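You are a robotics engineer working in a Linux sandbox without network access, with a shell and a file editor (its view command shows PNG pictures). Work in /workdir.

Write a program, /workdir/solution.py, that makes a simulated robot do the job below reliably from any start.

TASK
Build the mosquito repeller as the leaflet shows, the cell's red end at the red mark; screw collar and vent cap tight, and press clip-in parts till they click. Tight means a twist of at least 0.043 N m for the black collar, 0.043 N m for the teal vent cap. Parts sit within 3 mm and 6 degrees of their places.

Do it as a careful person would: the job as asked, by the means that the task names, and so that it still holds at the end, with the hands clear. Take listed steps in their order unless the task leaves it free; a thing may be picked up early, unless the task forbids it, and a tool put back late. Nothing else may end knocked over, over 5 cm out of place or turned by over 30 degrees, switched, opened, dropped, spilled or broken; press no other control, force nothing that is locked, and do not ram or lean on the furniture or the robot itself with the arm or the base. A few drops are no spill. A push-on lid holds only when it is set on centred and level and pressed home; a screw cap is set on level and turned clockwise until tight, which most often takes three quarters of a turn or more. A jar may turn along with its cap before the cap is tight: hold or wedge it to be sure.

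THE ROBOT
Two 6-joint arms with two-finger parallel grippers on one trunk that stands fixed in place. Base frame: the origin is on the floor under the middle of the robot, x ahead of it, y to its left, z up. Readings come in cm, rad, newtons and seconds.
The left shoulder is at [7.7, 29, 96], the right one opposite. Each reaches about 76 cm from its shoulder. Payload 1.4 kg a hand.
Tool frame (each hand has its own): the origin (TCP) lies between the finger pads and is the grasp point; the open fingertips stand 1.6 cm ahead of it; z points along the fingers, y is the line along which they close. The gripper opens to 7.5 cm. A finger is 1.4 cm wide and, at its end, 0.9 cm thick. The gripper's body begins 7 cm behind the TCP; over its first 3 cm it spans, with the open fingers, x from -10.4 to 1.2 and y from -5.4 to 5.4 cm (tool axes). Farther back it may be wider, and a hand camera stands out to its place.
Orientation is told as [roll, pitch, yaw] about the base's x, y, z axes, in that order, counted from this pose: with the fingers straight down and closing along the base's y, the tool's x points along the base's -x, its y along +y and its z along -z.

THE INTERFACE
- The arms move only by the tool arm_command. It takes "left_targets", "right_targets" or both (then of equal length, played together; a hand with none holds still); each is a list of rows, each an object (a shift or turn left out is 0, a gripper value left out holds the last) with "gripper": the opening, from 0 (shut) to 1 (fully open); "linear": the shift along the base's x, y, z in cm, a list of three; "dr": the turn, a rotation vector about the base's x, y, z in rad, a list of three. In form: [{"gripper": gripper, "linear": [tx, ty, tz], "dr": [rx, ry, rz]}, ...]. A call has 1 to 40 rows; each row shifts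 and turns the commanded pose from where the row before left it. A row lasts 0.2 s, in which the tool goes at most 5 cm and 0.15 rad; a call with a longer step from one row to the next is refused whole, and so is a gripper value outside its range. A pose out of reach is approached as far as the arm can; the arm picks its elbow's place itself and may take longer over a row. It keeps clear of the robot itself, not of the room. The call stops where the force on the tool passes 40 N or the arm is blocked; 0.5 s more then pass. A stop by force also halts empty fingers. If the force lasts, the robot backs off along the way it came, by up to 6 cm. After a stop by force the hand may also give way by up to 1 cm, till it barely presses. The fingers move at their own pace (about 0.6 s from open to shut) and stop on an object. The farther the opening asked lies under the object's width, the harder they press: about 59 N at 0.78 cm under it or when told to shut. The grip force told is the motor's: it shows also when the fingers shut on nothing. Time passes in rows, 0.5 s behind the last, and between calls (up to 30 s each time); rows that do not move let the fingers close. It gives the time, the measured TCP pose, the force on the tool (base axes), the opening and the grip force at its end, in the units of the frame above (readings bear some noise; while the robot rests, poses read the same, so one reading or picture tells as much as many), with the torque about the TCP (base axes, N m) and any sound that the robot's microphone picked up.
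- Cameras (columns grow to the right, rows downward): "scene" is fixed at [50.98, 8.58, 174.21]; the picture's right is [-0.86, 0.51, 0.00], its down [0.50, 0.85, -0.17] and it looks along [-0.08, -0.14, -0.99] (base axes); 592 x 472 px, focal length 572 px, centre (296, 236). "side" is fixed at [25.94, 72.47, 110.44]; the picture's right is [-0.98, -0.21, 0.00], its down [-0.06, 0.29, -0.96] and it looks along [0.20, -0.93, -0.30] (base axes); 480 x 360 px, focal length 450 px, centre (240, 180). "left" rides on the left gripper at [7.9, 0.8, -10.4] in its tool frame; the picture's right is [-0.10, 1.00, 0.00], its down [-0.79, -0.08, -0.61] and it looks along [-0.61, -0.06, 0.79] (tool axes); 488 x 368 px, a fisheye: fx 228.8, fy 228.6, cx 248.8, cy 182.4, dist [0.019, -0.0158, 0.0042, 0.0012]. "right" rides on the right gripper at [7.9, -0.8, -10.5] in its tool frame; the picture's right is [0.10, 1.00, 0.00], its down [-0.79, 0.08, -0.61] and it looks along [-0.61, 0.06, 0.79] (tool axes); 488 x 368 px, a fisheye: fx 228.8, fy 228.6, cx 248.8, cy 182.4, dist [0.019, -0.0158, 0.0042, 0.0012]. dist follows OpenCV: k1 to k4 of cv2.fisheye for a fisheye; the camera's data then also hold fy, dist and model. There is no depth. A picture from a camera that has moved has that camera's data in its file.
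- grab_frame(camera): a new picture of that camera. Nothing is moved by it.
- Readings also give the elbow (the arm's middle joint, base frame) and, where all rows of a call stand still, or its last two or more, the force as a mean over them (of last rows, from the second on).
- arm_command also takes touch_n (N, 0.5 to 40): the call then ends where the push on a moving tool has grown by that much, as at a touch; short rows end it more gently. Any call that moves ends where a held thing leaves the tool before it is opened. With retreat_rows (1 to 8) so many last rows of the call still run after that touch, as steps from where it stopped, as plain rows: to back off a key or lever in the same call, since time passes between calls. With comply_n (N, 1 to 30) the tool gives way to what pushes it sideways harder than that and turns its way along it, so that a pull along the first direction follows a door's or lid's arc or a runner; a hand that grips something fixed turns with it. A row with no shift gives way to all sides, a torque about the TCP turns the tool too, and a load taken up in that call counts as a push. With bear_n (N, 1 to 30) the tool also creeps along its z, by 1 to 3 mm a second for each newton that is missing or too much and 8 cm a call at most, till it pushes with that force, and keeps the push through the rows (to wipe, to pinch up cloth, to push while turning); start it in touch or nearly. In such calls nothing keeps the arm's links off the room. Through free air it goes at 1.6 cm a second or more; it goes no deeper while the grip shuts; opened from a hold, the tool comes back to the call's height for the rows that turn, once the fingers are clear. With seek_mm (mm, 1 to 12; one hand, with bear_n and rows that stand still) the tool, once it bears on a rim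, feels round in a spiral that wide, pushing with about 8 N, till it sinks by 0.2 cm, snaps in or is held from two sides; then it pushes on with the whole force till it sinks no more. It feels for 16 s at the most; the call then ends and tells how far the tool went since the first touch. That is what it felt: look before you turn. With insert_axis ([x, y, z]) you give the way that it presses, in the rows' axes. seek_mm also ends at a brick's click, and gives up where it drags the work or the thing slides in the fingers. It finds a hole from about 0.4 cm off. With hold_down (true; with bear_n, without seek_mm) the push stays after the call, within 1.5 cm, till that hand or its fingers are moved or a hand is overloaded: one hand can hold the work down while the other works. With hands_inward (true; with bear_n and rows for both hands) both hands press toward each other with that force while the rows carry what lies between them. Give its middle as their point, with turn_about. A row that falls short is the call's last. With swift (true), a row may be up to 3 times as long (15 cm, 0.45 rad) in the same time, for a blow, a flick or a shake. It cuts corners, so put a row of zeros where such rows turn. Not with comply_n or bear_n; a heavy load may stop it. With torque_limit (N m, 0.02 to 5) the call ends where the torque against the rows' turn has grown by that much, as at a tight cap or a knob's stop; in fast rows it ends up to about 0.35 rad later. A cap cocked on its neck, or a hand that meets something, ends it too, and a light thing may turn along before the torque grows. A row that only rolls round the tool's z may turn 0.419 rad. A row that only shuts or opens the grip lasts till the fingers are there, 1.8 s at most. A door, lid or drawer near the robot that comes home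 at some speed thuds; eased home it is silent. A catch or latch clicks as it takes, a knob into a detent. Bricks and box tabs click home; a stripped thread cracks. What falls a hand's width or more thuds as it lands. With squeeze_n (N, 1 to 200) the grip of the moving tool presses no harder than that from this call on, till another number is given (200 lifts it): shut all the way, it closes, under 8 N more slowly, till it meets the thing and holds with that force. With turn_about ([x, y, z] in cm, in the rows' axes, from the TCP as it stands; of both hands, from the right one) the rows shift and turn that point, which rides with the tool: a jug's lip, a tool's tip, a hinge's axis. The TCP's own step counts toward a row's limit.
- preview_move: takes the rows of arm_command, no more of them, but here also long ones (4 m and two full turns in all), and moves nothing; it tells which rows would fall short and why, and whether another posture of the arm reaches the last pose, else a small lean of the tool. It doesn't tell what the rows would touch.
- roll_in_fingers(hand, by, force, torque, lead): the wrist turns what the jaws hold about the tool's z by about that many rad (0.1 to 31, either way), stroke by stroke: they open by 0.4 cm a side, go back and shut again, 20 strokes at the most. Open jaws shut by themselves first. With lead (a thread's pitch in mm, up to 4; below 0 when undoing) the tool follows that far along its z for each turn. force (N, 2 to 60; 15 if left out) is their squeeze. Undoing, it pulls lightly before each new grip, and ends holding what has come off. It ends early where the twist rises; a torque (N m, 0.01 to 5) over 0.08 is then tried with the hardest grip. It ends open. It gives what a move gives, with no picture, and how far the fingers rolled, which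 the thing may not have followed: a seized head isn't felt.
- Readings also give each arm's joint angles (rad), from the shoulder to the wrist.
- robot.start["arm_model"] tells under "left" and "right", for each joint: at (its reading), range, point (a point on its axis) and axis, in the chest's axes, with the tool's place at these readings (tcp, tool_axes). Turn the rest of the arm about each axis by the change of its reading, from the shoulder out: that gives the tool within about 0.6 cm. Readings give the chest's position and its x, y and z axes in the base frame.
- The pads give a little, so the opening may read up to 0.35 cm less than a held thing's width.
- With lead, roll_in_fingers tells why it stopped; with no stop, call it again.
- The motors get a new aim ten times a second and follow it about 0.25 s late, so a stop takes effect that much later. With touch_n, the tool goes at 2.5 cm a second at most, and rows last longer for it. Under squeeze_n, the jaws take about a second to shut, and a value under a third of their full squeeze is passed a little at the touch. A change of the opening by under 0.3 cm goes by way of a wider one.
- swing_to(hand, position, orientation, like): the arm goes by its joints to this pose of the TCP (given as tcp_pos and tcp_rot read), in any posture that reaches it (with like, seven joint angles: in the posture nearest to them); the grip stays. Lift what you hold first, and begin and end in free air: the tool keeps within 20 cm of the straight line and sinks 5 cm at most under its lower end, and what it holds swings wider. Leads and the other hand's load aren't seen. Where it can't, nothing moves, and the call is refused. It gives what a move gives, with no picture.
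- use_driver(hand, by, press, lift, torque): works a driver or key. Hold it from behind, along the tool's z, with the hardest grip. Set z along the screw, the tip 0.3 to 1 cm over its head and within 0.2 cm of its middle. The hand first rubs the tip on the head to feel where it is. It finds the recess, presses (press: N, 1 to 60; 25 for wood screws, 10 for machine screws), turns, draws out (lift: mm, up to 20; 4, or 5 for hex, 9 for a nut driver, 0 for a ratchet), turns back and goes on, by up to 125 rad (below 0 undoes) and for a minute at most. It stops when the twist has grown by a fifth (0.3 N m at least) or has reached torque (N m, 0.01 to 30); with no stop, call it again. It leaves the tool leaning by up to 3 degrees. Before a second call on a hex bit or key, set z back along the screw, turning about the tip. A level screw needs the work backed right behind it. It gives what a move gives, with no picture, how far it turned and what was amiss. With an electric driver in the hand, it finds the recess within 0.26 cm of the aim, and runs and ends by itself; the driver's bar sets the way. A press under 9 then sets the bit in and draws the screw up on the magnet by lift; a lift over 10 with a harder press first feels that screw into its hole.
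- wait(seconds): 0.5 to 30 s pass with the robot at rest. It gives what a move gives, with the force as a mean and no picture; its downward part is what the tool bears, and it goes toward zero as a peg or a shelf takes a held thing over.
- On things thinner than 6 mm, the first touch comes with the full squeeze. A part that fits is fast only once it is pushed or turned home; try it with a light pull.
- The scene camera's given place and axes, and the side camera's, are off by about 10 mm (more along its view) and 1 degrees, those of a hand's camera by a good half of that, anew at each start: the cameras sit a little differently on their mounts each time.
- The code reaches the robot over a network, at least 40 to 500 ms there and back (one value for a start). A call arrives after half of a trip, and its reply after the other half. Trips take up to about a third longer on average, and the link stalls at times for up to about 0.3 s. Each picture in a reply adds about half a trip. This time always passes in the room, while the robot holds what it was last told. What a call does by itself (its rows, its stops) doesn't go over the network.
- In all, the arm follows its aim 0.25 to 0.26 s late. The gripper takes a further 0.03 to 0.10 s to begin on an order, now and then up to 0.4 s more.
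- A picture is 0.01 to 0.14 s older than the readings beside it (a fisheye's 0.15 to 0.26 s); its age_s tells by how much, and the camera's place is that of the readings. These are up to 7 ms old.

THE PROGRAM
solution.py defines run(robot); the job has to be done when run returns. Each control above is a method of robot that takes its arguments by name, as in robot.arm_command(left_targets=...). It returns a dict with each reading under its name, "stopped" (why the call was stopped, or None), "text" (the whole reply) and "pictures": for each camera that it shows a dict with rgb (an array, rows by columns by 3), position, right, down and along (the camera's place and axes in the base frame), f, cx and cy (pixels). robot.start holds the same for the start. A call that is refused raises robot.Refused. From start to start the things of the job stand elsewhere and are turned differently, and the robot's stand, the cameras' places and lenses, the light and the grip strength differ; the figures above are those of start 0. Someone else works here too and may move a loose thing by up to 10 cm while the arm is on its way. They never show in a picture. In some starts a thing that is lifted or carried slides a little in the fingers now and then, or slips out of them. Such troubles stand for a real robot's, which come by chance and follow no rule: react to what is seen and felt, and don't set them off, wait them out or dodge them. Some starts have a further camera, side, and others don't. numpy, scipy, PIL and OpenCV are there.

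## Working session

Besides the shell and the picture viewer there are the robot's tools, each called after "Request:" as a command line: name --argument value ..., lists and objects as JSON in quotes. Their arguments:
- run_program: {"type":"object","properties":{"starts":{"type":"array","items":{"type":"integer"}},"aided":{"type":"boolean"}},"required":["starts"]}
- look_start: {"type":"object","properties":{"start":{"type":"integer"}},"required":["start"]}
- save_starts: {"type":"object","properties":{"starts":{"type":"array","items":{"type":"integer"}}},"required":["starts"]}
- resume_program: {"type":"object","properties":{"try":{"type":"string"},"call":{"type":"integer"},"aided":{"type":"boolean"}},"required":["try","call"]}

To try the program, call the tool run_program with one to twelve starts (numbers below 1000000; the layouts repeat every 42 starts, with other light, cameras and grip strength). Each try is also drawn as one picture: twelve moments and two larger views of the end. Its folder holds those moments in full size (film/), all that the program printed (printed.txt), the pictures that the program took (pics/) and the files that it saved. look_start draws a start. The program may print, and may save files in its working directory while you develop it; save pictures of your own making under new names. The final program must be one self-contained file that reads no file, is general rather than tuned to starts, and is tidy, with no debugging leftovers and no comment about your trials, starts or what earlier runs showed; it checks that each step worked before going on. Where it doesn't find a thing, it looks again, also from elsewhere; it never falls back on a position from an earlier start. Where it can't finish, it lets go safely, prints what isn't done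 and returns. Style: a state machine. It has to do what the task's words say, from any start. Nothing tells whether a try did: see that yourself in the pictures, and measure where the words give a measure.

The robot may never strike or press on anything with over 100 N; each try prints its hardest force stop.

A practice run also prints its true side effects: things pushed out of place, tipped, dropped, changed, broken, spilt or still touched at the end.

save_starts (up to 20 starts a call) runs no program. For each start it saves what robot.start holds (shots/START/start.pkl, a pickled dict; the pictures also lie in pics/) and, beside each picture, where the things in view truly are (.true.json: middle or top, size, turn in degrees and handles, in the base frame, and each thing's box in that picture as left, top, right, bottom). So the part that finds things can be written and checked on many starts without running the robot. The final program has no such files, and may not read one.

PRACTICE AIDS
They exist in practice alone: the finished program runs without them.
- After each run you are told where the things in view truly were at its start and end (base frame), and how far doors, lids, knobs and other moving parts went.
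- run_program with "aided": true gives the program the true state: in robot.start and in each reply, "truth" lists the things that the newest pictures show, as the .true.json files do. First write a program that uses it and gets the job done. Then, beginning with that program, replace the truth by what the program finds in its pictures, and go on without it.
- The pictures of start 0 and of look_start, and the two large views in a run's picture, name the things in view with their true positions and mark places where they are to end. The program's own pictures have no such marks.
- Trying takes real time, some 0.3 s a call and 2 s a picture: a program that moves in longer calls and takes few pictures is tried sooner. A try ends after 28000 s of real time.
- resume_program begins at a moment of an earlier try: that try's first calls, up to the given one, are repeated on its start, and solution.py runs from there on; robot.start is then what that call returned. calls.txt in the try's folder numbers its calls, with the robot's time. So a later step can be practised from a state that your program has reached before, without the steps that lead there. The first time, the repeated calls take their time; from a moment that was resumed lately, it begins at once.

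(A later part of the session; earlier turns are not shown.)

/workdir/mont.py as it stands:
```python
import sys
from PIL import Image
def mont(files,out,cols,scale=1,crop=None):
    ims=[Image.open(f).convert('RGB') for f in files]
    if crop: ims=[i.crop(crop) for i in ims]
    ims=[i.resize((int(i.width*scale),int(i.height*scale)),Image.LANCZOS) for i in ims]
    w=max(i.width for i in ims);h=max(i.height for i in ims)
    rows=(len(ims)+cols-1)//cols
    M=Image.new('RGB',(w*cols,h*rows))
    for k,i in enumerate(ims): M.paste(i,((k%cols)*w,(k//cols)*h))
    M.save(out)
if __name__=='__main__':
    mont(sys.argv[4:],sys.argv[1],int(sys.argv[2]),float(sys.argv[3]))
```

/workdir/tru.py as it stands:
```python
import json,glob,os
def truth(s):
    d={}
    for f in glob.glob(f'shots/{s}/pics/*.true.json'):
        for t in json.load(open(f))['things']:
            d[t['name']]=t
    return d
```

View /workdir/v/a.png

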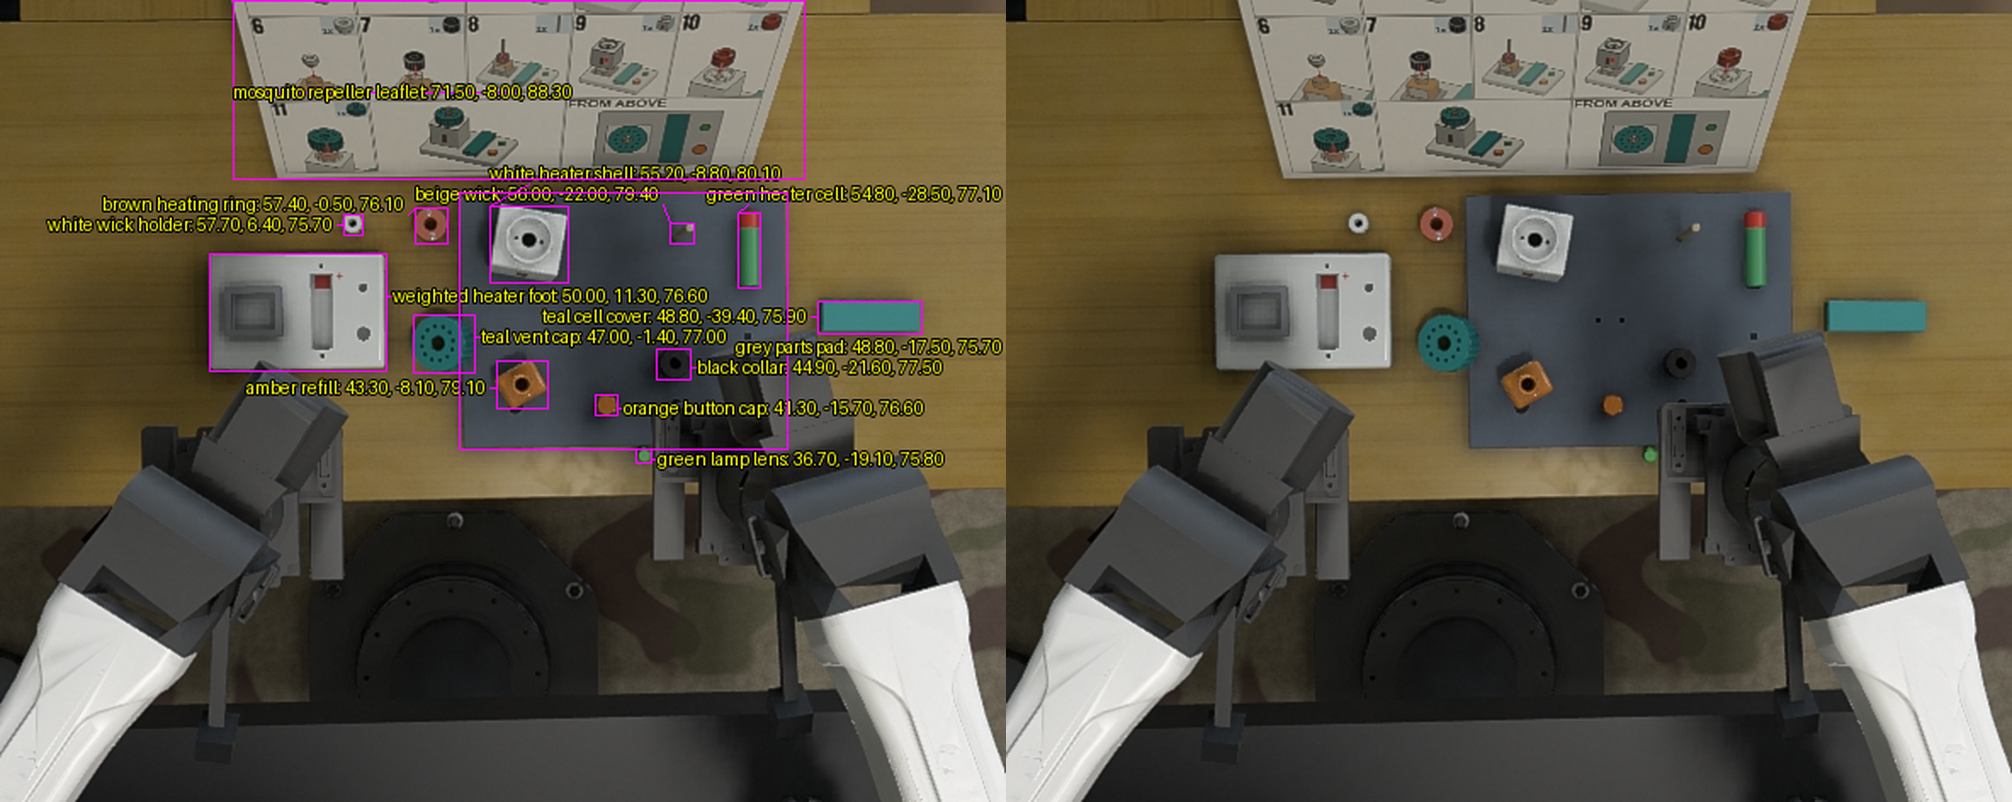

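View /workdir/v/b.png

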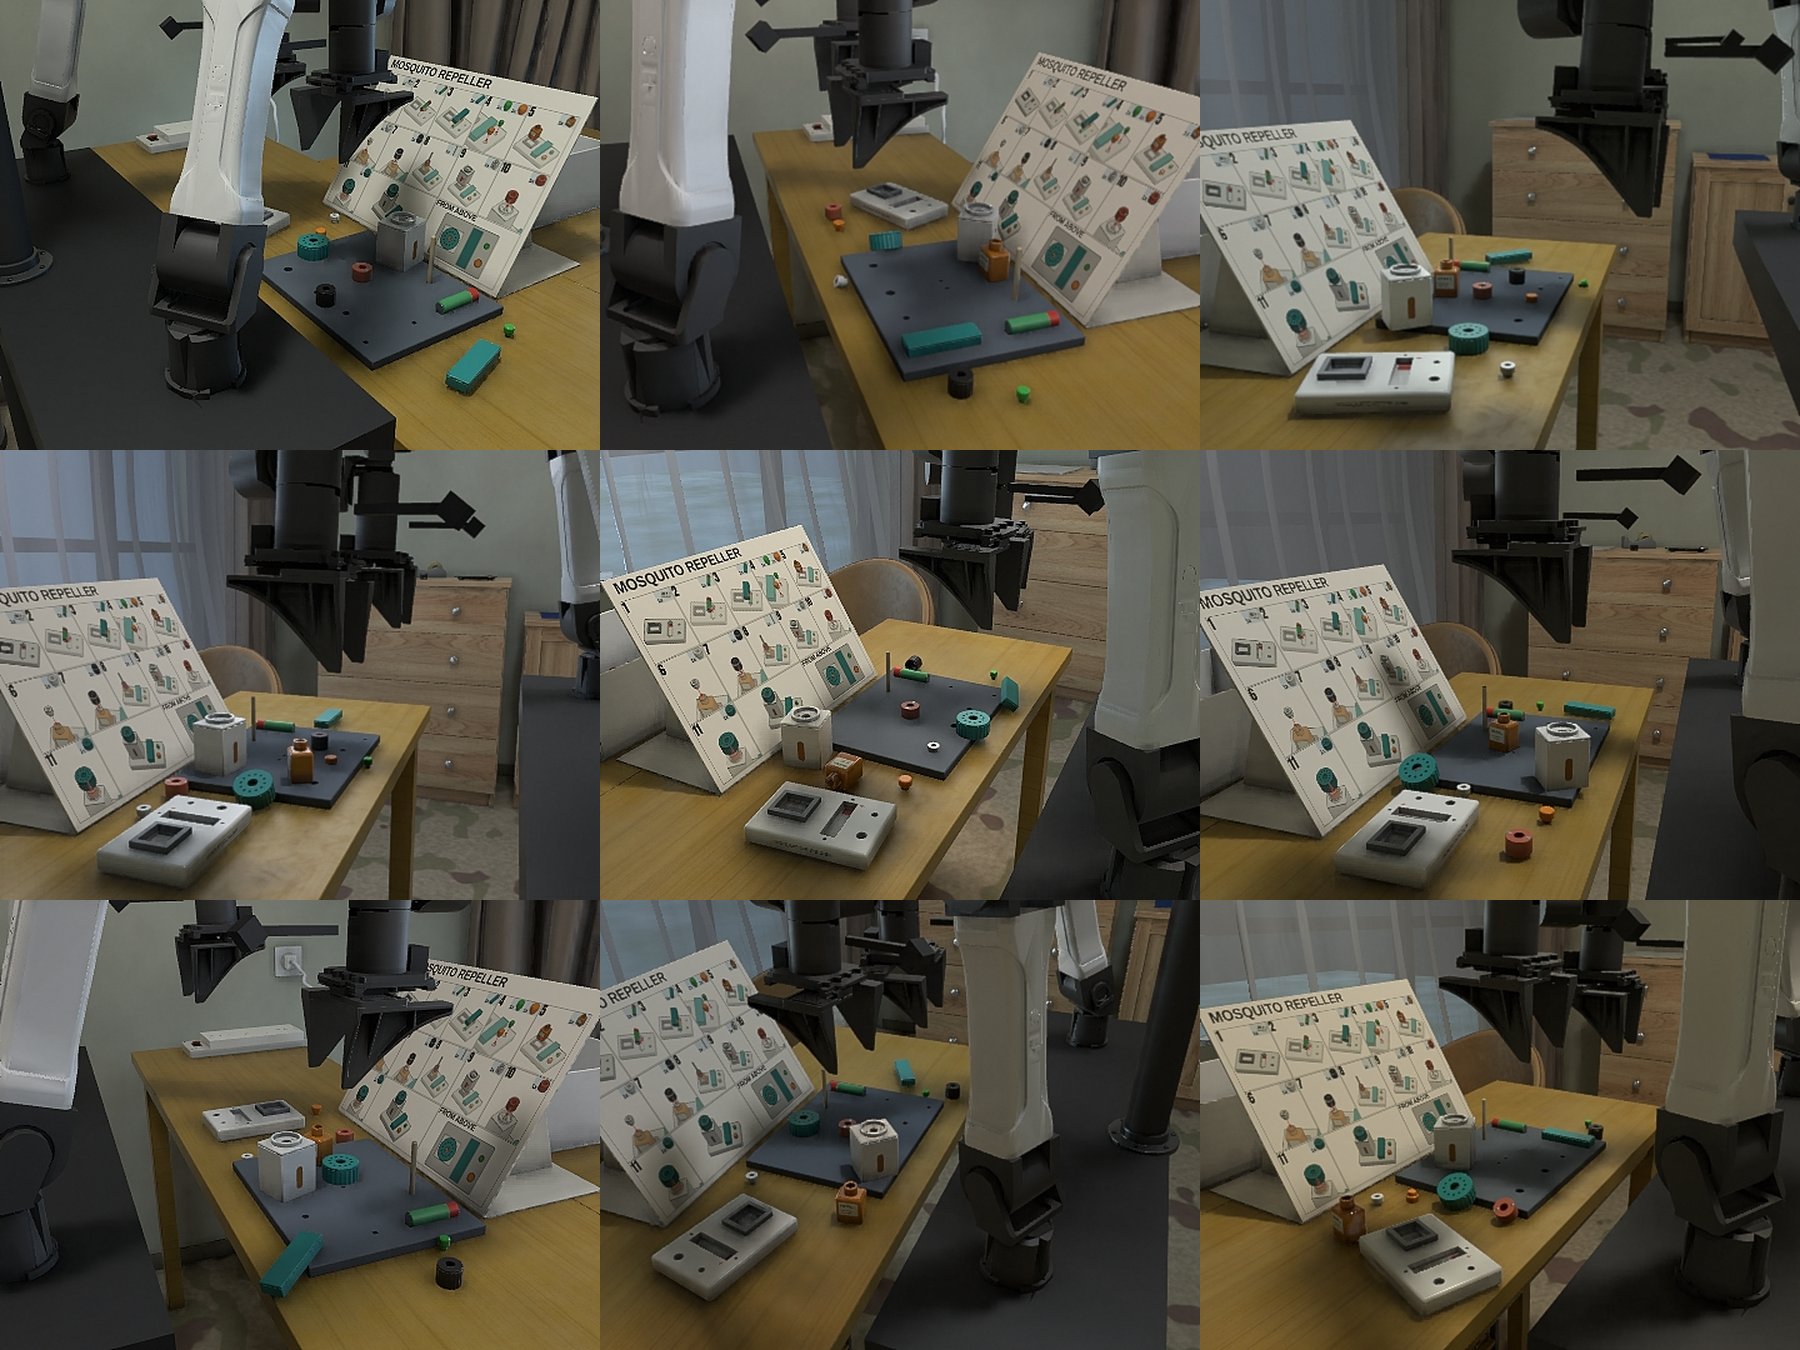

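```bash
cd /workdir; cat > solution.py <<'E'
import time, os, sys, numpy as np
def run(robot):
    print(os.getcwd(), os.cpu_count(), sys.version, os.path.exists('/workdir/tru.py'))
    print([a for a in dir(robot) if not a.startswith('_')])
    print(robot.start.keys())
    print(robot.start.get('truth'))
    t=time.time()
    r=robot.arm_command(right_targets=[{"linear":[2,4,0],"dr":[0,-0.1,0]}]*6)
    print(time.time()-t, r['text'], {k:v for k,v in r.items() if k not in('text','pictures','truth')}, list(r['pictures']))
    t=time.time()
    r=robot.grab_frame(camera='right')
    print(time.time()-t, r['text'], list(r.keys()), list(r['pictures']))
    t=time.time()
    r=robot.preview_move(right_targets=[{"linear":[40,0,-10],"dr":[0,0.6,0]}])
    print(time.time()-t, r)
    t=time.time()
    r=robot.wait(seconds=0.5)
    print(time.time()-t, r['text'], list(r['pictures']))
    t=time.time()
    r=robot.arm_command(right_targets=[{"linear":[0,2,0],"dr":[0,-0.05,0]}]*6)
    print(time.time()-t, r['text'], list(r['pictures']))
    t=time.time()
    r=robot.grab_frame(camera='right')
    print(time.time()-t)
    t=time.time()
    r=robot.grab_frame(camera='scene')
    print(time.time()-t)
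E
```

```text
(no output)
```

Request:
run_program --starts '[0]' --aided true

```text
start 0: the program ran to its end; ended at 9 s after 7 calls; force stops 0; side effects: none; picture: runs/005_start0/film.png
truly, at the start (base frame, cm): weighted heater foot middle [46.6, 21.5, 76.6], turned -18.0 degrees; green heater cell middle [54.8, -18.5, 77.1], turned -90.0 degrees; amber refill middle [57.7, -5.1, 79.1], turned 25.0 degrees; beige wick middle [56.0, -12.0, 79.4], turned -90.0 degrees; teal cell cover middle [56.8, -28.3, 75.9], turned -107.0 degrees; white wick holder middle [50.1, 10.6, 75.7], turned 132.0 degrees; black collar middle [46.4, -18.6, 77.5], turned 67.0 degrees; white heater shell middle [56.0, 2.3, 80.1], turned -90.0 degrees; brown heating ring middle [48.8, -5.7, 77.1], turned -90.0 degrees; teal vent cap middle [41.1, -1.4, 77.6], turned 28.0 degrees; orange button cap middle [59.0, 14.4, 75.8], turned 92.0 degrees; green lamp lens middle [42.9, -28.1, 75.8], turned -176.0 degrees; grey parts pad middle [48.8, -7.5, 75.7], turned -90.0 degrees; mosquito repeller leaflet middle [71.5, 2.0, 88.3], turned -90.0 degrees
truly, at the end (base frame, cm): weighted heater foot middle [46.6, 21.5, 76.6], turned -18.0 degrees; green heater cell middle [54.8, -18.5, 77.1], turned -90.0 degrees; amber refill middle [57.7, -5.1, 79.1], turned 25.0 degrees; beige wick middle [56.0, -12.0, 79.4], turned -90.0 degrees; teal cell cover middle [56.8, -28.3, 75.9], turned -107.0 degrees; white wick holder middle [50.1, 10.6, 75.7], turned 132.0 degrees; black collar middle [46.4, -18.6, 77.5], turned 67.0 degrees; white heater shell middle [56.0, 2.3, 80.1], turned -90.0 degrees; brown heating ring middle [48.8, -5.7, 77.1], turned -90.0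 degrees; teal vent cap middle [41.1, -1.4, 77.6], turned 28.0 degrees; orange button cap middle [59.0, 14.4, 75.8], turned 92.0 degrees; green lamp lens middle [42.9, -28.1, 75.8], turned -176.0 degrees; grey parts pad middle [48.8, -7.5, 75.7], turned -90.0 degrees; mosquito repeller leaflet middle [71.5, 2.0, 88.3], turned -90.0 degrees
oot_top_z': [76.4, 83.8]}, {'name': 'brown heating ring', 'centre': [48.8, -5.7, 77.1], 'size': [2.9, 2.8, 2.2], 'yaw': -90.0, 'tilt': 0, 'foot_top_z': [76.0, 78.2]}, {'name': 'teal vent cap', 'centre': [41.1, -1.4, 77.6], 'size': [5.0, 4.8, 2.4], 'yaw': 28.0, 'tilt': 0, 'foot_top_z': [76.4, 78.8]}, {'name': 'orange button cap', 'centre': [59.0, 14.4, 75.8], 'size': [1.8, 1.8, 1.6], 'yaw': 92.0, 'tilt': 0, 'foot_top_z': [75.0, 76.6]}, {'name': 'green lamp lens', 'centre': [42.9, -28.1, 75.8], 'size': [1.3, 1.3, 1.6], 'yaw': -176.0, 'tilt': 0, 'foot_top_z': [75.0, 76.6]}, {'name': 'grey parts pad', 'centre': [48.8, -7.5, 75.7], 'size': [29.0, 22.4, 1.4], 'yaw': -90.0, 'tilt': 0, 'foot_top_z': [75.0, 76.4]}, {'name': 'mosquito repeller leaflet', 'centre': [71.5, 2.0, 88.3], 'size': [42.0, 19.3, 26.5], 'yaw': -90.0, 'tilt': 0, 'foot_top_z': [75.0, 101.5]}], 'pictures': {}}
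0.7996089458465576 clock: 4.7
left_tcp_pos: [30.09, 14.1, 97.3]
left_tcp_rot: [-0.01, -0.002, -0.014]
left_ft_force: [1.1, 1.0, 0.5]
left_mean force: [-0.08, 0.17, -0.26]
left_ft_torque: [-0.02, 0.01, -0.04]
left_gripper_width: 7.51
left_grasp_force: 0.0
left_joint angles: [0.506, 0.202, 0.0, 1.63, 1.304, 1.562, 0.492]
left_elbow: [12.59, 26.49, 121.89]
right_tcp_pos: [39.31, -21.24, 97.7]
right_tcp_rot: [0.009, -0.606, -0.002]
right_ft_force: [0.3, -0.8, 2.9]
right_mean force: [0.58, -0.5, 2.75]
right_ft_torque: [0.03, 0.11, 0.11]
right_gripper_width: 7.47
right_grasp_force: 0.0
right_joint angles: [0.304, -0.093, 0.0, 1.993, 0.654, 1.735, 0.255]
right_elbow: [5.66, -29.89, 122.56]
chest position: [0.01, -0.01, 96.02]
chest axes: [[1.0, 0.0, 0.0], [0.0, 1.0, 0.0], [0.0, 0.0, 1.0]] []
1.3694429397583008 clock: 7.0
left_tcp_pos: [30.09, 14.1, 97.3]
left_tcp_rot: [-0.01, -0.002, -0.014]
left_ft_force: [-0.3, 0.7, 0.1]
left_ft_torque: [0.0, 0.02, 0.0]
left_gripper_width: 7.51
left_grasp_force: 0.1
left_joint angles: [0.506, 0.202, 0.0, 1.63, 1.304, 1.562, 0.492]
left_elbow: [12.59, 26.49, 121.89]
right_tcp_pos: [39.01, -9.51, 97.31]
right_tcp_rot: [0.014, -0.869, 0.006]
right_ft_force: [0.1, -1.3, 1.8]
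right_ft_torque: [-0.06, 0.09, 0.08]
right_gripper_width: 7.47
right_grasp_force: 0.1
right_joint angles: [0.717, -0.033, 0.0, 2.065, 0.372, 2.082, 0.504]
right_elbow: [6.83, -29.29, 122.55]
right joints allow a turn about the tool's z of: [1.571, -2.618]
chest position: [0.01, -0.01, 96.02]
chest axes: [[1.0, 0.0, 0.0], [0.0, 1.0, 0.0], [0.0, 0.0, 1.0]] []
1.9967684745788574
1.2518596649169922
```

```bash
cd /workdir; ls -R runs/005_start0; cut -c1-700 runs/005_start0/printed.txt | grep -v "^left_\|^chest" | head -70; cat runs/005_start0/calls.txt
```

```text
runs/005_start0:
calls.txt
film
film.png
pics
printed.txt
solution.py

runs/005_start0/film:
00_0s.png
01_0s.png
02_7s.png
03_7s.png
04_7s.png
05_7s.png
06_8s.png
07_8s.png
08_8s.png
09_8s.png
10_9s.png
11_9s.png

runs/005_start0/pics:
000_left.json
000_left.png
000_right.json
000_right.png
000_scene.json
000_scene.png
000_side.json
000_side.png
002_right.json
002_right.png
007_right.json
007_right.png
008_scene.json
008_scene.png
/workdir/runs/005_start0 2 3.13.15 (main, Aug  5 2026, 12:25:43) [GCC 15.3.0] True
['Refused', 'start']
dict_keys(['stopped', 'text', 'clock', 'left_tcp_pos', 'left_tcp_rot', 'left_ft_force', 'left_ft_torque', 'left_gripper_width', 'left_grasp_force', 'left_joint angles', 'left_elbow', 'right_tcp_pos', 'right_tcp_rot', 'right_ft_force', 'right_ft_torque', 'right_gripper_width', 'right_grasp_force', 'right_joint angles', 'right_elbow', 'chest position', 'chest axes', 'truth', 'pictures', 'arm_model'])
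[{'name': 'weighted heater foot', 'centre': [46.6, 21.5, 76.6], 'size': [15.2, 10.0, 3.2], 'yaw': -18.0, 'tilt': 0, 'foot_top_z': [75.0, 78.2]}, {'name': 'green heater cell', 'centre': [54.8, -18.5, 77.1], 'size': [1.8, 1.8, 6.5], 'yaw': -90.0, 'tilt': 90, 'foot_top_z': [76.2, 78.0]}, {'name': 'amber refill', 'centre': [57.7, -5.1, 79.1], 'size': [3.6, 3.0, 5.4], 'yaw': 25.0, 'tilt': 0, 'foot_top_z': [76.4, 81.8]}, {'name': 'beige wick', 'centre': [56.0, -12.0, 79.4], 'size': [0.7, 0.7, 8.5], 'yaw': -90.0, 'tilt': 0, 'foot_top_z': [75.2, 83.7]}, {'name': 'teal cell cover', 'centre': [56.8, -28.3, 75.9], 'size': [2.7, 8.8, 1.9], 'yaw': -107.0, 'tilt': 0, 'foot_top_z': [75.0, 76.9]}, {'name': 
1.2755920886993408 clock: 2.1
right_tcp_pos: [38.94, -21.18, 97.72]
right_tcp_rot: [0.009, -0.59, 0.021]
right_ft_force: [2.0, -0.9, 3.1]
right_ft_torque: [0.02, 0.11, 0.06]
right_gripper_width: 7.47
right_grasp_force: 0.0
right_joint angles: [0.304, -0.094, 0.0, 1.988, 0.674, 1.717, 0.236]
right_elbow: [5.52, -29.77, 122.38]
right joints allow a turn about the tool's z of: [1.745, -2.443]
2.1644577980041504 taken ['stopped', 'text', 'taken', 'truth', 'pictures'] ['right']
0.5453662872314453 {'stopped': None, 'text': "right hand would fall short: row 1 (row 1: the arm can't take that pose from this posture; short by 22.2 cm and 0.314 rad; no clear posture reaches the last pose from here)", 'right hand would fall short': "row 1 (row 1: the arm can't take that pose from this posture; short by 22.2 cm and 0.314 rad; no clear posture reaches the last pose from here)", 'truth': [{'name': 'weighted heater foot', 'centre': [46.6, 21.5, 76.6], 'size': [15.2, 10.0, 3.2], 'yaw': -18.0, 'tilt': 0, 'foot_top_z': [75.0, 78.2]}, {'name': 'green heater cell', 'centre': [54.8, -18.5, 77.1], 'size':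 [1.8, 1.8, 6.5], 'yaw': -90.0, 'tilt': 90, 'foot_top_z': [76.2, 78.0]}, {'name
0.7996089458465576 clock: 4.7
right_tcp_pos: [39.31, -21.24, 97.7]
right_tcp_rot: [0.009, -0.606, -0.002]
right_ft_force: [0.3, -0.8, 2.9]
right_mean force: [0.58, -0.5, 2.75]
right_ft_torque: [0.03, 0.11, 0.11]
right_gripper_width: 7.47
right_grasp_force: 0.0
right_joint angles: [0.304, -0.093, 0.0, 1.993, 0.654, 1.735, 0.255]
right_elbow: [5.66, -29.89, 122.56]
1.3694429397583008 clock: 7.0
right_tcp_pos: [39.01, -9.51, 97.31]
right_tcp_rot: [0.014, -0.869, 0.006]
right_ft_force: [0.1, -1.3, 1.8]
right_ft_torque: [-0.06, 0.09, 0.08]
right_gripper_width: 7.47
right_grasp_force: 0.1
right_joint angles: [0.717, -0.033, 0.0, 2.065, 0.372, 2.082, 0.504]
right_elbow: [6.83, -29.29, 122.55]
right joints allow a turn about the tool's z of: [1.571, -2.618]
1.9967684745788574
1.2518596649169922
1 2.1 s arm_command
2 2.6 s grab_frame
3 3.3 s preview_move
4 4.7 s wait
5 7.0 s arm_command
6 7.4 s grab_frame
7 8.1 s grab_frame
```

```bash
cd /workdir; python3 mont.py v/a.png 2 2 runs/005_start0/pics/002_right.png runs/005_start0/pics/007_right.png
```

```text
(no output)
```

View /workdir/v/a.png

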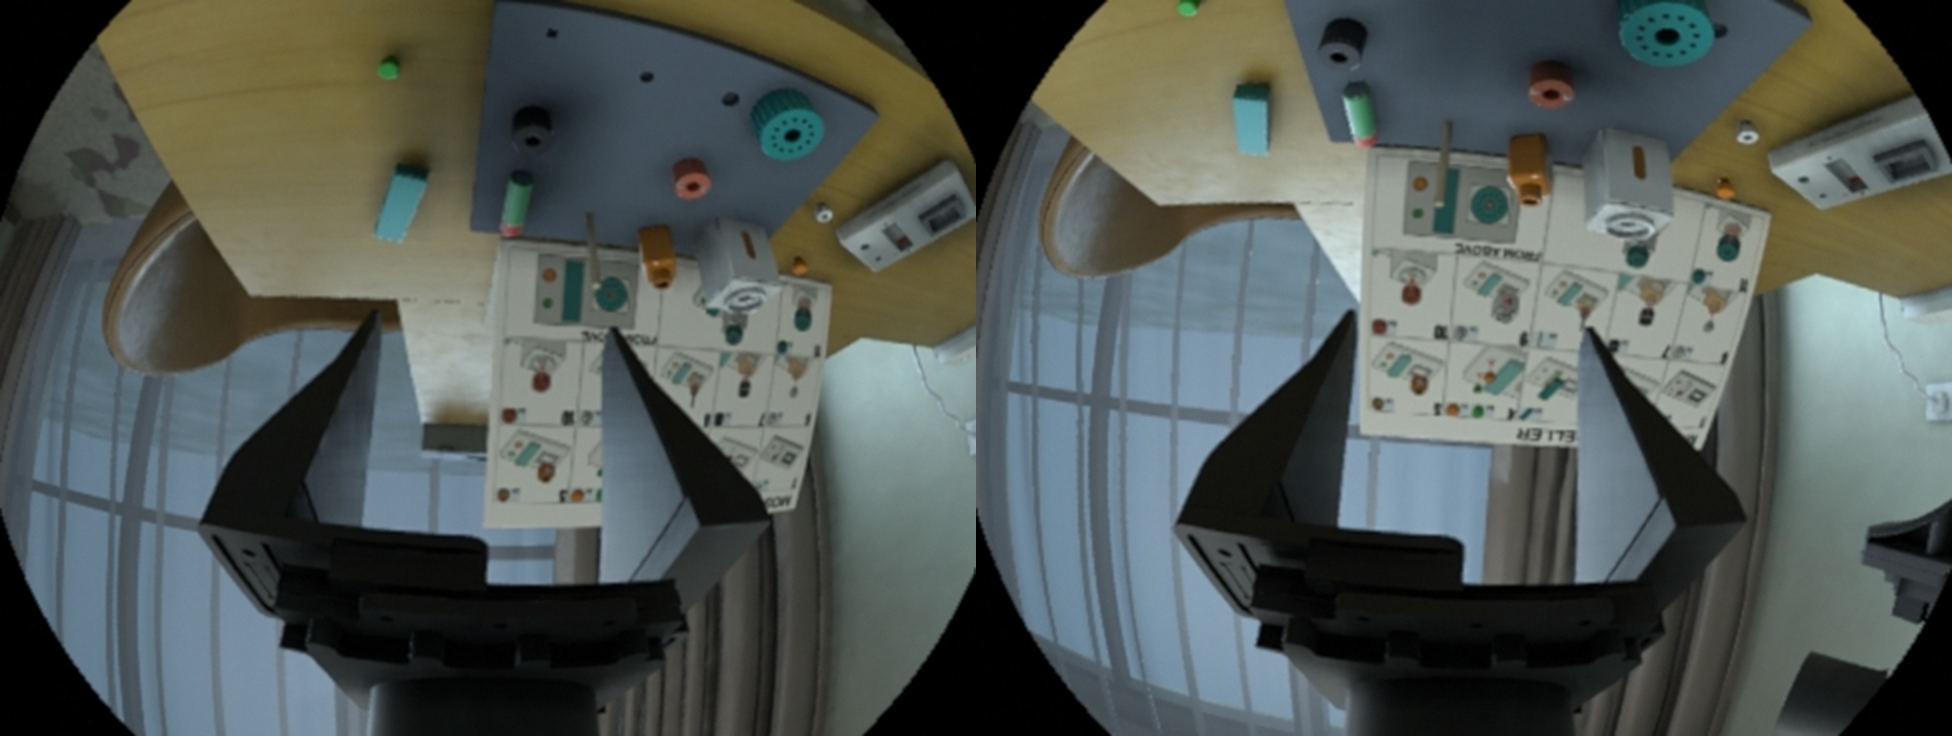

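```bash
cd /workdir; mkdir -p dev; cat > dev/kin.py <<'E'
import numpy as np, pickle
from scipy.spatial.transform import Rotation as Rot
DOWN=np.diag([-1.,1,-1])
def rv(v): return Rot.from_rotvec(v).as_matrix()
def logm(R): return Rot.from_matrix(R).as_rotvec()
def rpy(r): return Rot.from_euler('xyz',r).as_matrix()@DOWN
class Kin:
    def __init__(s,m,chest):
        idx=[0,1,3,4,5,6]; s.idx=idx
        s.at=np.array(m['at'])[idx]; s.rng=np.array(m['range'])[idx]
        s.pt=np.array(m['point'])[idx]+chest; s.ax=np.array(m['axis'])[idx]
        s.ax/=np.linalg.norm(s.ax,axis=1)[:,None]
        s.tcp=np.array(m['tcp'])+chest; s.R0=np.array(m['tool_axes']).T
    def fk(s,q,jac=False):
        R=np.eye(3);t=np.zeros(3);P=[];A=[]
        for i in range(6):
            P.append(R@s.pt[i]+t);A.append(R@s.ax[i])
            Ri=rv(s.ax[i]*(q[i]-s.at[i]))
            t=t+R@(s.pt[i]-Ri@s.pt[i]);R=R@Ri
        p=R@s.tcp+t;Rt=R@s.R0
        if jac:
            P=np.array(P);A=np.array(A)
            return p,Rt,np.vstack([np.cross(A,p-P).T,A.T*20]),P
        return p,Rt
    def ik(s,p,R,q):
        q=np.array(q,float)
        for i in range(60):
            p1,R1,J,_=s.fk(q,True)
            e=np.r_[p-p1,logm(R@R1.T)*20]
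            if np.linalg.norm(e)<.01:break
            d=J.T@np.linalg.solve(J@J.T+np.eye(6)*.5,e)
            d*=min(1,.4/np.abs(d).max())
            q=np.clip(q+d,s.rng[:,0],s.rng[:,1])
        return q,np.linalg.norm(e)
E
python3 -c "
import sys;sys.path.insert(0,'dev')
from kin import *
np.set_printoptions(precision=2,suppress=True,linewidth=150)
s=pickle.load(open('shots/0/start.pkl','rb'))
K=Kin(s['arm_model']['left'],np.array(s['chest position']))
q=np.array([0,0,np.pi/2,np.pi/2,np.pi/2,0]);p,R,J,P=K.fk(q,True);print(p,R,P,J[3:].T/20,sep='\n')
print(np.abs(K.R0-rpy(s['left_tcp_rot'])).max())
for z in (77,82,87,92,97):
  for pitch in (0,-.1,-.2,-.3,-.5):
    q=K.at.copy();last=None;first=None
    for r in np.arange(25,80,.5):
        q,e=K.ik(np.array([6+r,30,z]),rv([0,pitch,0])@DOWN,q)
        if e<.05:
            last=(r,q.copy())
            if first is None: first=r
    print(z,pitch,first,last)
import glob
for i in range(0,48,4):
    s=pickle.load(open(f'shots/{i}/start.pkl','rb'));print(i,s['chest position'],s['arm_model']['left']['point'][0],s['arm_model']['right']['point'][0],s['left_tcp_pos'],s['right_tcp_pos'],{k:(v['f'],v['rgb'].shape[:2],v['position']) for k,v in s['pictures'].items() if k in('scene','left')})
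"
```

```text
[ 28.11  29.99 104.38]
[[-1. -0. -0.]
 [-0.  1. -0.]
 [-0. -0. -1.]]
[[  6.01  29.99  91.93]
 [  8.01  29.99  96.02]
 [  8.02  29.99 122.42]
 [ 32.51  29.99 128.42]
 [ 36.46  29.99 121.01]
 [ 32.51  29.99 117.49]]
[[ 0.  0. -1.]
 [-0.  1.  0.]
 [-0.  1.  0.]
 [-0.  1. -0.]
 [ 1.  0.  0.]
 [ 0.  0.  1.]]
0.0009188403932492897
77 0 25.0 (np.float64(49.0), array([-0.  ,  1.47,  0.24,  1.43,  1.57, -0.  ]))
77 -0.1 25.0 (np.float64(51.0), array([-0.  ,  1.35,  0.48,  1.21,  1.57, -0.  ]))
77 -0.2 25.0 (np.float64(53.5), array([-0.  ,  1.36,  0.46,  1.12,  1.57, -0.  ]))
77 -0.3 25.0 (np.float64(56.0), array([-0.  ,  1.37,  0.44,  1.03,  1.57, -0.  ]))
77 -0.5 25.0 (np.float64(61.0), array([-0.  ,  1.42,  0.38,  0.84,  1.57, -0.  ]))
82 0 25.0 (np.float64(48.0), array([-0.  ,  1.28,  0.44,  1.43,  1.57, -0.  ]))
82 -0.1 25.0 (np.float64(50.5), array([-0.  ,  1.31,  0.37,  1.37,  1.57, -0.  ]))
82 -0.2 25.0 (np.float64(53.0), array([-0.  ,  1.33,  0.32,  1.29,  1.57, -0.  ]))
82 -0.3 25.0 (np.float64(55.5), array([-0.  ,  1.35,  0.28,  1.21,  1.57, -0.  ]))
82 -0.5 25.0 (np.float64(60.5), array([-0.  ,  1.39,  0.24,  1.01,  1.57, -0.  ]))
87 0 25.0 (np.float64(46.5), array([-0.  ,  1.14,  0.51,  1.49,  1.57, -0.  ]))
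87 -0.1 25.0 (np.float64(49.0), array([-0.  ,  1.16,  0.46,  1.42,  1.57, -0.  ]))
87 -0.2 25.0 (np.float64(51.5), array([-0.  ,  1.17,  0.43,  1.34,  1.57, -0.  ]))
87 -0.3 25.0 (np.float64(54.0), array([-0.  ,  1.18,  0.42,  1.24,  1.57, -0.  ]))
87 -0.5 25.0 (np.float64(59.0), array([-0.  ,  1.19,  0.45,  1.  ,  1.57, -0.  ]))
92 0 25.0 (np.float64(44.0), array([-0.  ,  0.96,  0.65,  1.53,  1.57, -0.  ]))
92 -0.1 25.0 (np.float64(47.0), array([-0.  ,  1.03,  0.5 ,  1.5 ,  1.57, -0.  ]))
92 -0.2 25.0 (np.float64(49.5), array([-0.  ,  1.05,  0.47,  1.42,  1.57, -0.  ]))
92 -0.3 25.0 (np.float64(52.0), array([-0.  ,  1.05,  0.48,  1.32,  1.57, -0.  ]))
92 -0.5 25.0 (np.float64(57.5), array([-0.  ,  1.13,  0.36,  1.15,  1.57, -0.  ]))
97 0 25.0 (np.float64(39.5), array([-0.  ,  0.71,  0.91,  1.53,  1.57, -0.  ]))
97 -0.1 25.0 (np.float64(43.5), array([-0.  ,  0.82,  0.69,  1.53,  1.57, -0.  ]))
97 -0.2 25.0 (np.float64(47.0), array([-0.  ,  0.94,  0.47,  1.53,  1.57, -0.  ]))
97 -0.3 25.0 (np.float64(49.5), array([-0.  ,  0.94,  0.49,  1.42,  1.57, -0.  ]))
97 -0.5 25.0 (np.float64(55.0), array([-0.  ,  0.99,  0.44,  1.22,  1.57, -0.  ]))
0 [0.01, -0.01, 96.02] [6.0, 30.0, -4.09] [6.0, -30.0, -4.09] [30.1, 14.1, 97.3] [27.25, -45.5, 97.03] {'scene': (572.2, (472, 592), array([ 50.98,   8.58, 174.21])), 'left': (228.8, (368, 488), array([ 22.11,  15.06, 107.83]))}
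4 [0.01, -0.0, 95.99] [6.0, 30.0, -4.09] [6.0, -30.0, -4.09] [31.81, 10.86, 97.19] [32.9, -21.61, 97.19] {'scene': (645.0, (472, 592), array([ 43.67,  -4.44, 173.31])), 'left': (228.8, (368, 488), array([ 23.9 ,  11.71, 107.69]))}
8 [0.0, -0.0, 96.0] [6.0, 30.0, -4.09] [6.0, -30.0, -4.09] [29.02, 16.71, 99.93] [26.71, -5.25, 97.33] {'scene': (648.4, (472, 592), array([ 53.77, -11.36, 171.37])), 'left': (228.8, (368, 488), array([ 20.9 ,  17.61, 110.4 ]))}
12 [-0.0, -0.01, 96.01] [6.0, 30.0, -4.09] [6.0, -30.0, -4.09] [26.85, 5.01, 100.57] [23.43, -49.42, 101.34] {'scene': (582.6, (472, 592), array([ 11.04, -19.87, 170.4 ])), 'left': (228.8, (368, 488), array([ 18.85,   5.82, 111.05]))}
16 [0.0, -0.01, 96.01] [6.0, 30.0, -4.09] [6.0, -30.0, -4.09] [28.56, 42.26, 96.91] [23.12, -49.59, 96.95] {'scene': (269.7, (472, 592), array([  2.24,  -1.07, 147.22])), 'left': (228.8, (368, 488), array([ 20.87,  42.81, 107.6 ]))}
20 [0.01, -0.02, 96.01] [6.0, 30.0, -4.09] [6.0, -30.0, -4.09] [24.77, 11.25, 102.15] [29.99, -14.27, 97.29] {'scene': (648.4, (472, 592), array([ 65.83, -21.85, 201.98])), 'left': (228.8, (368, 488), array([ 16.9 ,  12.22, 112.65]))}
24 [-0.01, 0.01, 96.0] [6.0, 30.0, -4.09] [6.0, -30.0, -4.09] [31.39, 11.4, 97.24] [27.02, -45.31, 100.71] {'scene': (558.5, (472, 592), array([ 32.47, -31.72, 173.81])), 'left': (228.8, (368, 488), array([ 23.32,  12.13, 107.78]))}
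28 [0.01, 0.01, 95.98] [6.0, 30.0, -4.09] [6.0, -30.0, -4.09] [31.53, 11.77, 97.27] [29.38, -15.87, 101.27] {'scene': (648.4, (472, 592), array([ 69.15,   5.58, 171.3 ])), 'left': (228.8, (368, 488), array([ 23.57,  12.63, 107.77]))}
32 [0.0, 0.01, 96.01] [6.0, 30.0, -4.09] [6.0, -30.0, -4.09] [26.94, 5.13, 97.39] [33.26, -30.04, 97.26] {'scene': (580.2, (472, 592), array([ 15.19, -12.1 , 171.4 ])), 'left': (228.8, (368, 488), array([ 18.8 ,   5.94, 107.84]))}
36 [-0.0, 0.01, 95.99] [6.0, 30.0, -4.09] [6.0, -30.0, -4.09] [29.98, 14.45, 101.27] [30.23, -13.82, 97.28] {'scene': (645.9, (472, 592), array([  4.06,  19.6 , 166.54])), 'left': (228.8, (368, 488), array([ 22.03,  15.36, 111.82]))}
40 [-0.01, 0.01, 95.99] [6.0, 30.0, -4.09] [6.0, -30.0, -4.09] [31.39, 11.92, 97.21] [25.19, -47.99, 97.02] {'scene': (573.0, (472, 592), array([ 17.97, -18.24, 172.84])), 'left': (228.8, (368, 488), array([ 23.29,  12.76, 107.67]))}
44 [0.02, 0.01, 96.0] [6.0, 30.0, -4.09] [6.0, -30.0, -4.09] [27.9, 18.49, 101.16] [27.79, -44.4, 101.37] {'scene': (571.5, (472, 592), array([  9.66,   3.84, 175.9 ])), 'left': (228.8, (368, 488), array([ 20.06,  19.23, 111.72]))}
```

```bash
cd /workdir; python3 -c "
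from tru import *
import numpy as np
o=[]
for s in range(42):
    T=truth(s);f=T['weighted heater foot'];c=np.array(f['centre'][:2]);a=np.radians(f['yaw']);u=np.array([np.cos(a),np.sin(a)])
    L=np.array([6,30]);R=np.array([6,-30])
    far=[(n.split()[-1],round(min(np.linalg.norm(np.array(t['centre'][:2])-L),np.linalg.norm(np.array(t['centre'][:2])-R)))) for n,t in T.items() if 'leaf' not in n and 'pad' not in n and 'foot' not in n]
    print(s,'sock %.0f lens %.0f'%(np.linalg.norm(c-3.7*u-L),np.linalg.norm(c+5.5*u-L)),[x for x in far if x[1]>47])
"; python3 - <<'E'
import pickle
for i in range(48):
    s=pickle.load(open(f'/workdir/shots/{i}/start.pkl','rb'));p=s['pictures']
    print(i,int(p['scene']['f']),p['scene'].get('model',''),p['scene']['position'].round(),p['side']['position'].round(),int(p['side']['f']),end=' | ')
E
```

```text
0 sock 38 lens 47 [('cell', 50), ('refill', 57), ('wick', 53), ('cover', 51), ('holder', 48), ('shell', 57), ('ring', 49), ('cap', 55)]
1 sock 33 lens 27 []
2 sock 35 lens 40 [('shell', 50)]
3 sock 55 lens 47 [('cell', 54), ('refill', 57), ('wick', 57), ('cover', 51), ('shell', 61), ('ring', 52), ('cap', 51)]
4 sock 46 lens 50 [('cell', 49), ('wick', 51), ('holder', 57), ('shell', 54), ('ring', 59), ('cap', 50)]
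5 sock 40 lens 31 [('wick', 48), ('shell', 50)]
6 sock 39 lens 44 [('cap', 50)]
7 sock 40 lens 32 [('ring', 52), ('cap', 48)]
8 sock 35 lens 37 [('cap', 49)]
9 sock 35 lens 26 [('wick', 51), ('holder', 48), ('shell', 51)]
10 sock 42 lens 50 [('cell', 49), ('refill', 53), ('wick', 52), ('shell', 57), ('ring', 55), ('cap', 50)]
11 sock 38 lens 39 []
12 sock 38 lens 42 [('shell', 50), ('ring', 55), ('cap', 50)]
13 sock 30 lens 33 [('wick', 48), ('cap', 53)]
14 sock 44 lens 51 [('cell', 49), ('refill', 52), ('wick', 52), ('shell', 57), ('cap', 50)]
15 sock 39 lens 48 [('cell', 50), ('wick', 53), ('shell', 57), ('ring', 49)]
16 sock 40 lens 45 [('holder', 54), ('shell', 52)]
17 sock 48 lens 52 [('cell', 49), ('wick', 52), ('cap', 53)]
18 sock 39 lens 49 [('cap', 49), ('cap', 55)]
19 sock 32 lens 31 []
20 sock 30 lens 36 [('holder', 49), ('shell', 48)]
21 sock 32 lens 40 [('wick', 48), ('cap', 48)]
22 sock 43 lens 40 [('refill', 49), ('wick', 48), ('collar', 48), ('shell', 53)]
23 sock 41 lens 46 [('holder', 48), ('shell', 54), ('ring', 51)]
24 sock 39 lens 41 [('refill', 49), ('wick', 48)]
25 sock 47 lens 47 [('cell', 50), ('wick', 53), ('collar', 50), ('shell', 56), ('cap', 55)]
26 sock 41 lens 40 [('refill', 49), ('shell', 53)]
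27 sock 48 lens 51 [('cell', 49), ('wick', 50), ('holder', 49), ('cap', 53), ('cap', 60)]
28 sock 49 lens 43 [('cell', 54), ('refill', 58), ('wick', 57), ('holder', 48), ('shell', 63), ('ring', 52), ('cap', 50)]
29 sock 47 lens 52 [('cell', 49), ('refill', 58), ('wick', 50), ('holder', 48), ('shell', 53), ('cap', 57), ('lens', 54)]
30 sock 34 lens 36 []
31 sock 29 lens 29 []
32 sock 48 lens 46 [('cell', 49), ('refill', 58), ('wick', 50), ('holder', 54), ('shell', 51)]
33 sock 47 lens 38 [('cell', 49), ('refill', 52), ('wick', 51), ('cover', 51), ('holder', 56), ('shell', 55), ('ring', 57)]
34 sock 26 lens 21 []
35 sock 38 lens 46 [('shell', 50)]
36 sock 32 lens 29 []
37 sock 45 lens 42 []
38 sock 51 lens 42 [('cell', 50), ('refill', 56), ('wick', 53), ('holder', 49), ('collar', 48), ('ring', 49), ('cap', 51)]
39 sock 39 lens 42 [('ring', 52)]
40 sock 46 lens 50 [('cell', 49), ('wick', 51), ('holder', 54), ('shell', 55), ('ring', 48), ('cap', 55), ('lens', 53)]
41 sock 30 lens 27 []
0 572  [ 51.   9. 174.] [ 26.  72. 110.] 450 | 1 648  [ 87.  -8. 151.] [-11. -71. 120.] 494 | 2 648  [ 63.  22. 202.] [ 11. -73. 117.] 494 | 3 648  [ 67.  -8. 173.] [ 27.  72. 106.] 486 | 4 645  [ 44.  -4. 173.] [ 18.  63. 106.] 489 | 5 590  [ 52.  -1. 172.] [  7.  72. 121.] 494 | 6 648  [ 61. -14. 166.] [ 14.  62. 110.] 476 | 7 496  [ 59.  14. 166.] [ 12. -78. 113.] 494 | 8 648  [ 54. -11. 171.] [  1.  76. 127.] 494 | 9 478  [ 50.  22. 169.] [  1.  74. 113.] 471 | 10 578  [ 21. -17. 174.] [-10. -81. 107.] 494 | 11 648  [ 73.  -5. 201.] [  4. -78. 111.] 494 | 12 582  [ 11. -20. 170.] [  8.  57. 118.] 483 | 13 578  [  9. -15. 174.] [  7.  69. 112.] 464 | 14 648  [ 50. -22. 175.] [ 10.  60. 113.] 480 | 15 648  [ 53.  -6. 206.] [ 22.  74. 116.] 492 | 16 269  [  2.  -1. 147.] [ 79.  73. 113.] 478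 | 17 576  [ 18. -26. 172.] [ 44. -88. 125.] 429 | 18 648  [ 40. -29. 211.] [ 11.  70. 105.] 494 | 19 648  [ 57.   0. 204.] [  9. -80. 116.] 494 | 20 648  [ 66. -22. 202.] [  9.  67. 117.] 494 | 21 583  [ 58.  -4. 168.] [ -0. -75. 109.] 494 | 22 577  [ 49. -18. 177.] [ 18.  77. 107.] 462 | 23 268  [  3.  -2. 148.] [ 84.  48. 124.] 494 | 24 558  [ 32. -32. 174.] [ 20.  72. 106.] 461 | 25 605  [ 15. -21. 172.] [ 14.  71. 109.] 490 | 26 648  [  6.  -8. 170.] [ 36. -92. 109.] 494 | 27 648  [  9. -32. 198.] [ 15. -82. 113.] 494 | 28 648  [ 69.   6. 171.] [ 19.  71. 111.] 484 | 29 520  [ 61.  -4. 172.] [ 19.  62. 113.] 494 | 30 630  [ 51.  -7. 171.] [-10. -70. 123.] 494 | 31 521  [ 15.   9. 174.] [  7.  81. 105.] 491 | 32 580  [ 15. -12. 171.] [ -23. -110.  128.] 494 | 33 554  [ 19.   1. 173.] [ 18.  62. 120.] 455 | 34 648  [  4.  -5. 168.] [  0.  72. 107.] 494 | 35 648  [ 49.   0. 204.] [ 11.  61. 106.] 467 | 36 645  [  4.  20. 167.] [ -18. -101.  130.] 494 | 37 648  [ 14. -19. 174.] [ 21.  66. 115.] 477 | 38 584  [ 21. -27. 171.] [ 22.  65. 117.] 481 | 39 617  [ 56.   2. 169.] [ 13.  67. 106.] 492 | 40 573  [ 18. -18. 173.] [ 25.  62. 118.] 489 | 41 601  [ 51.  -4. 169.] [  4.  72. 107.] 480 | 42 648  [ 14. -29. 170.] [ -1.  64. 107.] 494 | 43 563  [ 57. -12. 170.] [ -7. -73. 119.] 494 | 44 571  [ 10.   4. 176.] [ 11.  72. 123.] 494 | 45 582  [ 26. -25. 174.] [ 24.  69. 108.] 478 | 46 590  [ 22. -27. 171.] [ 27.  64. 105.] 461 | 47 622  [ 15. -19. 175.] [ 10.  71. 106.] 465 | 
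```

```bash
cd /workdir; cat > dev/rig.py <<'E'
import numpy as np, pickle, time
from kin import *
class Rig:
    def __init__(s,robot):
        s.r=robot; s.st=dict(robot.start); s.n=0; s.truth=robot.start.get('truth')
        m=robot.start.get('arm_model') or pickle.load(open('/workdir/shots/0/start.pkl','rb'))['arm_model']
        s.K={h:Kin(m[h],np.array([0,0,96.])) for h in('left','right')}
        pickle.dump(robot.start,open('start.pkl','wb'))
        s.cmd={h:s.pose(h) for h in s.K}
    def pose(s,h): return np.array(s.st[h+'_tcp_pos']),rpy(s.st[h+'_tcp_rot'])
    def q(s,h): return np.array(s.st[h+'_joint angles'])[[0,1,3,4,5,6]]
    def call(s,name,**k):
        r=getattr(s.r,name)(**k); s.st.update({a:b for a,b in r.items() if a!='pictures'}); 
        if r.get('stopped'): print('STOP',r['stopped'])
        return r
    def rel(s,h,d=(0,0,0),w=(0,0,0),grip=None,step=4.,rstep=.14,hold=0,**k):
        d=np.array(d,float);w=np.array(w,float)
        n=int(max(1,np.ceil(np.linalg.norm(d)/step),np.ceil(np.linalg.norm(w)/rstep)))
        row={'linear':(d/n).tolist(),'dr':(w/n).tolist()}
        if grip is not None: row['gripper']=grip
        rows=[row]*n+[{'linear':[0,0,0]}]*hold
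        while rows:
            r=s.call('arm_command',**{h+'_targets':rows[:40]},**k); rows=rows[40:]
        p,R=s.cmd[h]; s.cmd[h]=(p+d,rv(w)@R)
        return r
    def goto(s,h,p,R,**k):
        p0,R0=s.cmd[h]
        return s.rel(h,np.array(p)-p0,logm(R@R0.T),**k)
    def snap(s,c,tag=''):
        r=s.r.grab_frame(camera=c); p=r['pictures'][c]
        p.update(state={k:v for k,v in s.st.items() if k not in('pictures','arm_model','text')},truth=r.get('truth'),tag=tag,cam=c,cmd=dict(s.cmd))
        pickle.dump(p,open('v%03d.pkl'%s.n,'wb')); s.n+=1
        return p
def ori(yaw=0,pitch=0,roll=0): return rv([0,0,yaw])@rv([0,pitch,0])@rv([roll,0,0])@DOWN
E
cat > solution.py <<'E'
import sys; sys.path.insert(0,'/workdir/dev')
from rig import *
def run(robot):
    g=Rig(robot)
    T={t['name']:t for t in g.truth}
    pad=np.array(T['grey parts pad']['centre'])
    t0=time.time()
    if pad[0]<40:
        lc=pad+[22.7,9.5,12.6]; n=np.array([-.81,0,.59]); u=np.array([.59,0,.81])
        for h,ys in (('left',(14,3)),('right',(-14,-5))):
            home=g.cmd[h]
            for k,(y,v) in enumerate([(ys[0],12),(ys[1],12),(ys[1],4),(ys[0],4)]):
                p=lc+[0,y,0]+n*5+u*v
                yaw=(-.3 if h=='left' else .3)
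                g.goto(h,p,ori(yaw,-.75),hold=2); g.snap(h,'leaf')
            g.goto(h,(22,35 if h=='left' else -35,97),DOWN)
    else:
        rng=np.random.default_rng(0)
        g.goto('right',(20,-45,97),DOWN)
        for h in('left','right'):
            sg=1 if h=='left' else -1
            for k in range(22):
                while 1:
                    p=np.array([rng.uniform(33,50),rng.uniform(-8,25) if sg>0 else rng.uniform(-32,2),rng.uniform(88,93)])
                    a=np.arctan2(p[1]-30*sg,p[0]-6)
                    R=rv(np.array([-np.sin(a),np.cos(a),0])*rng.uniform(-.5,0))@ori(a+rng.uniform(-1.3,1.3),rng.uniform(-.2,.2),rng.uniform(-.2,.2))
                    q,e=g.K[h].ik(p,R,g.q(h))
                    if e<.05 and (np.abs(q-g.K[h].rng.mean(1))<np.ptp(g.K[h].rng,axis=1)/2-.08).all():break
                g.goto(h,p,R,hold=2); g.snap(h,'cal')
            g.goto(h,(22,40*sg,97),DOWN)
        g.snap('scene');g.snap('side')
    print(time.time()-t0)
E
```

```text
(no output)
```

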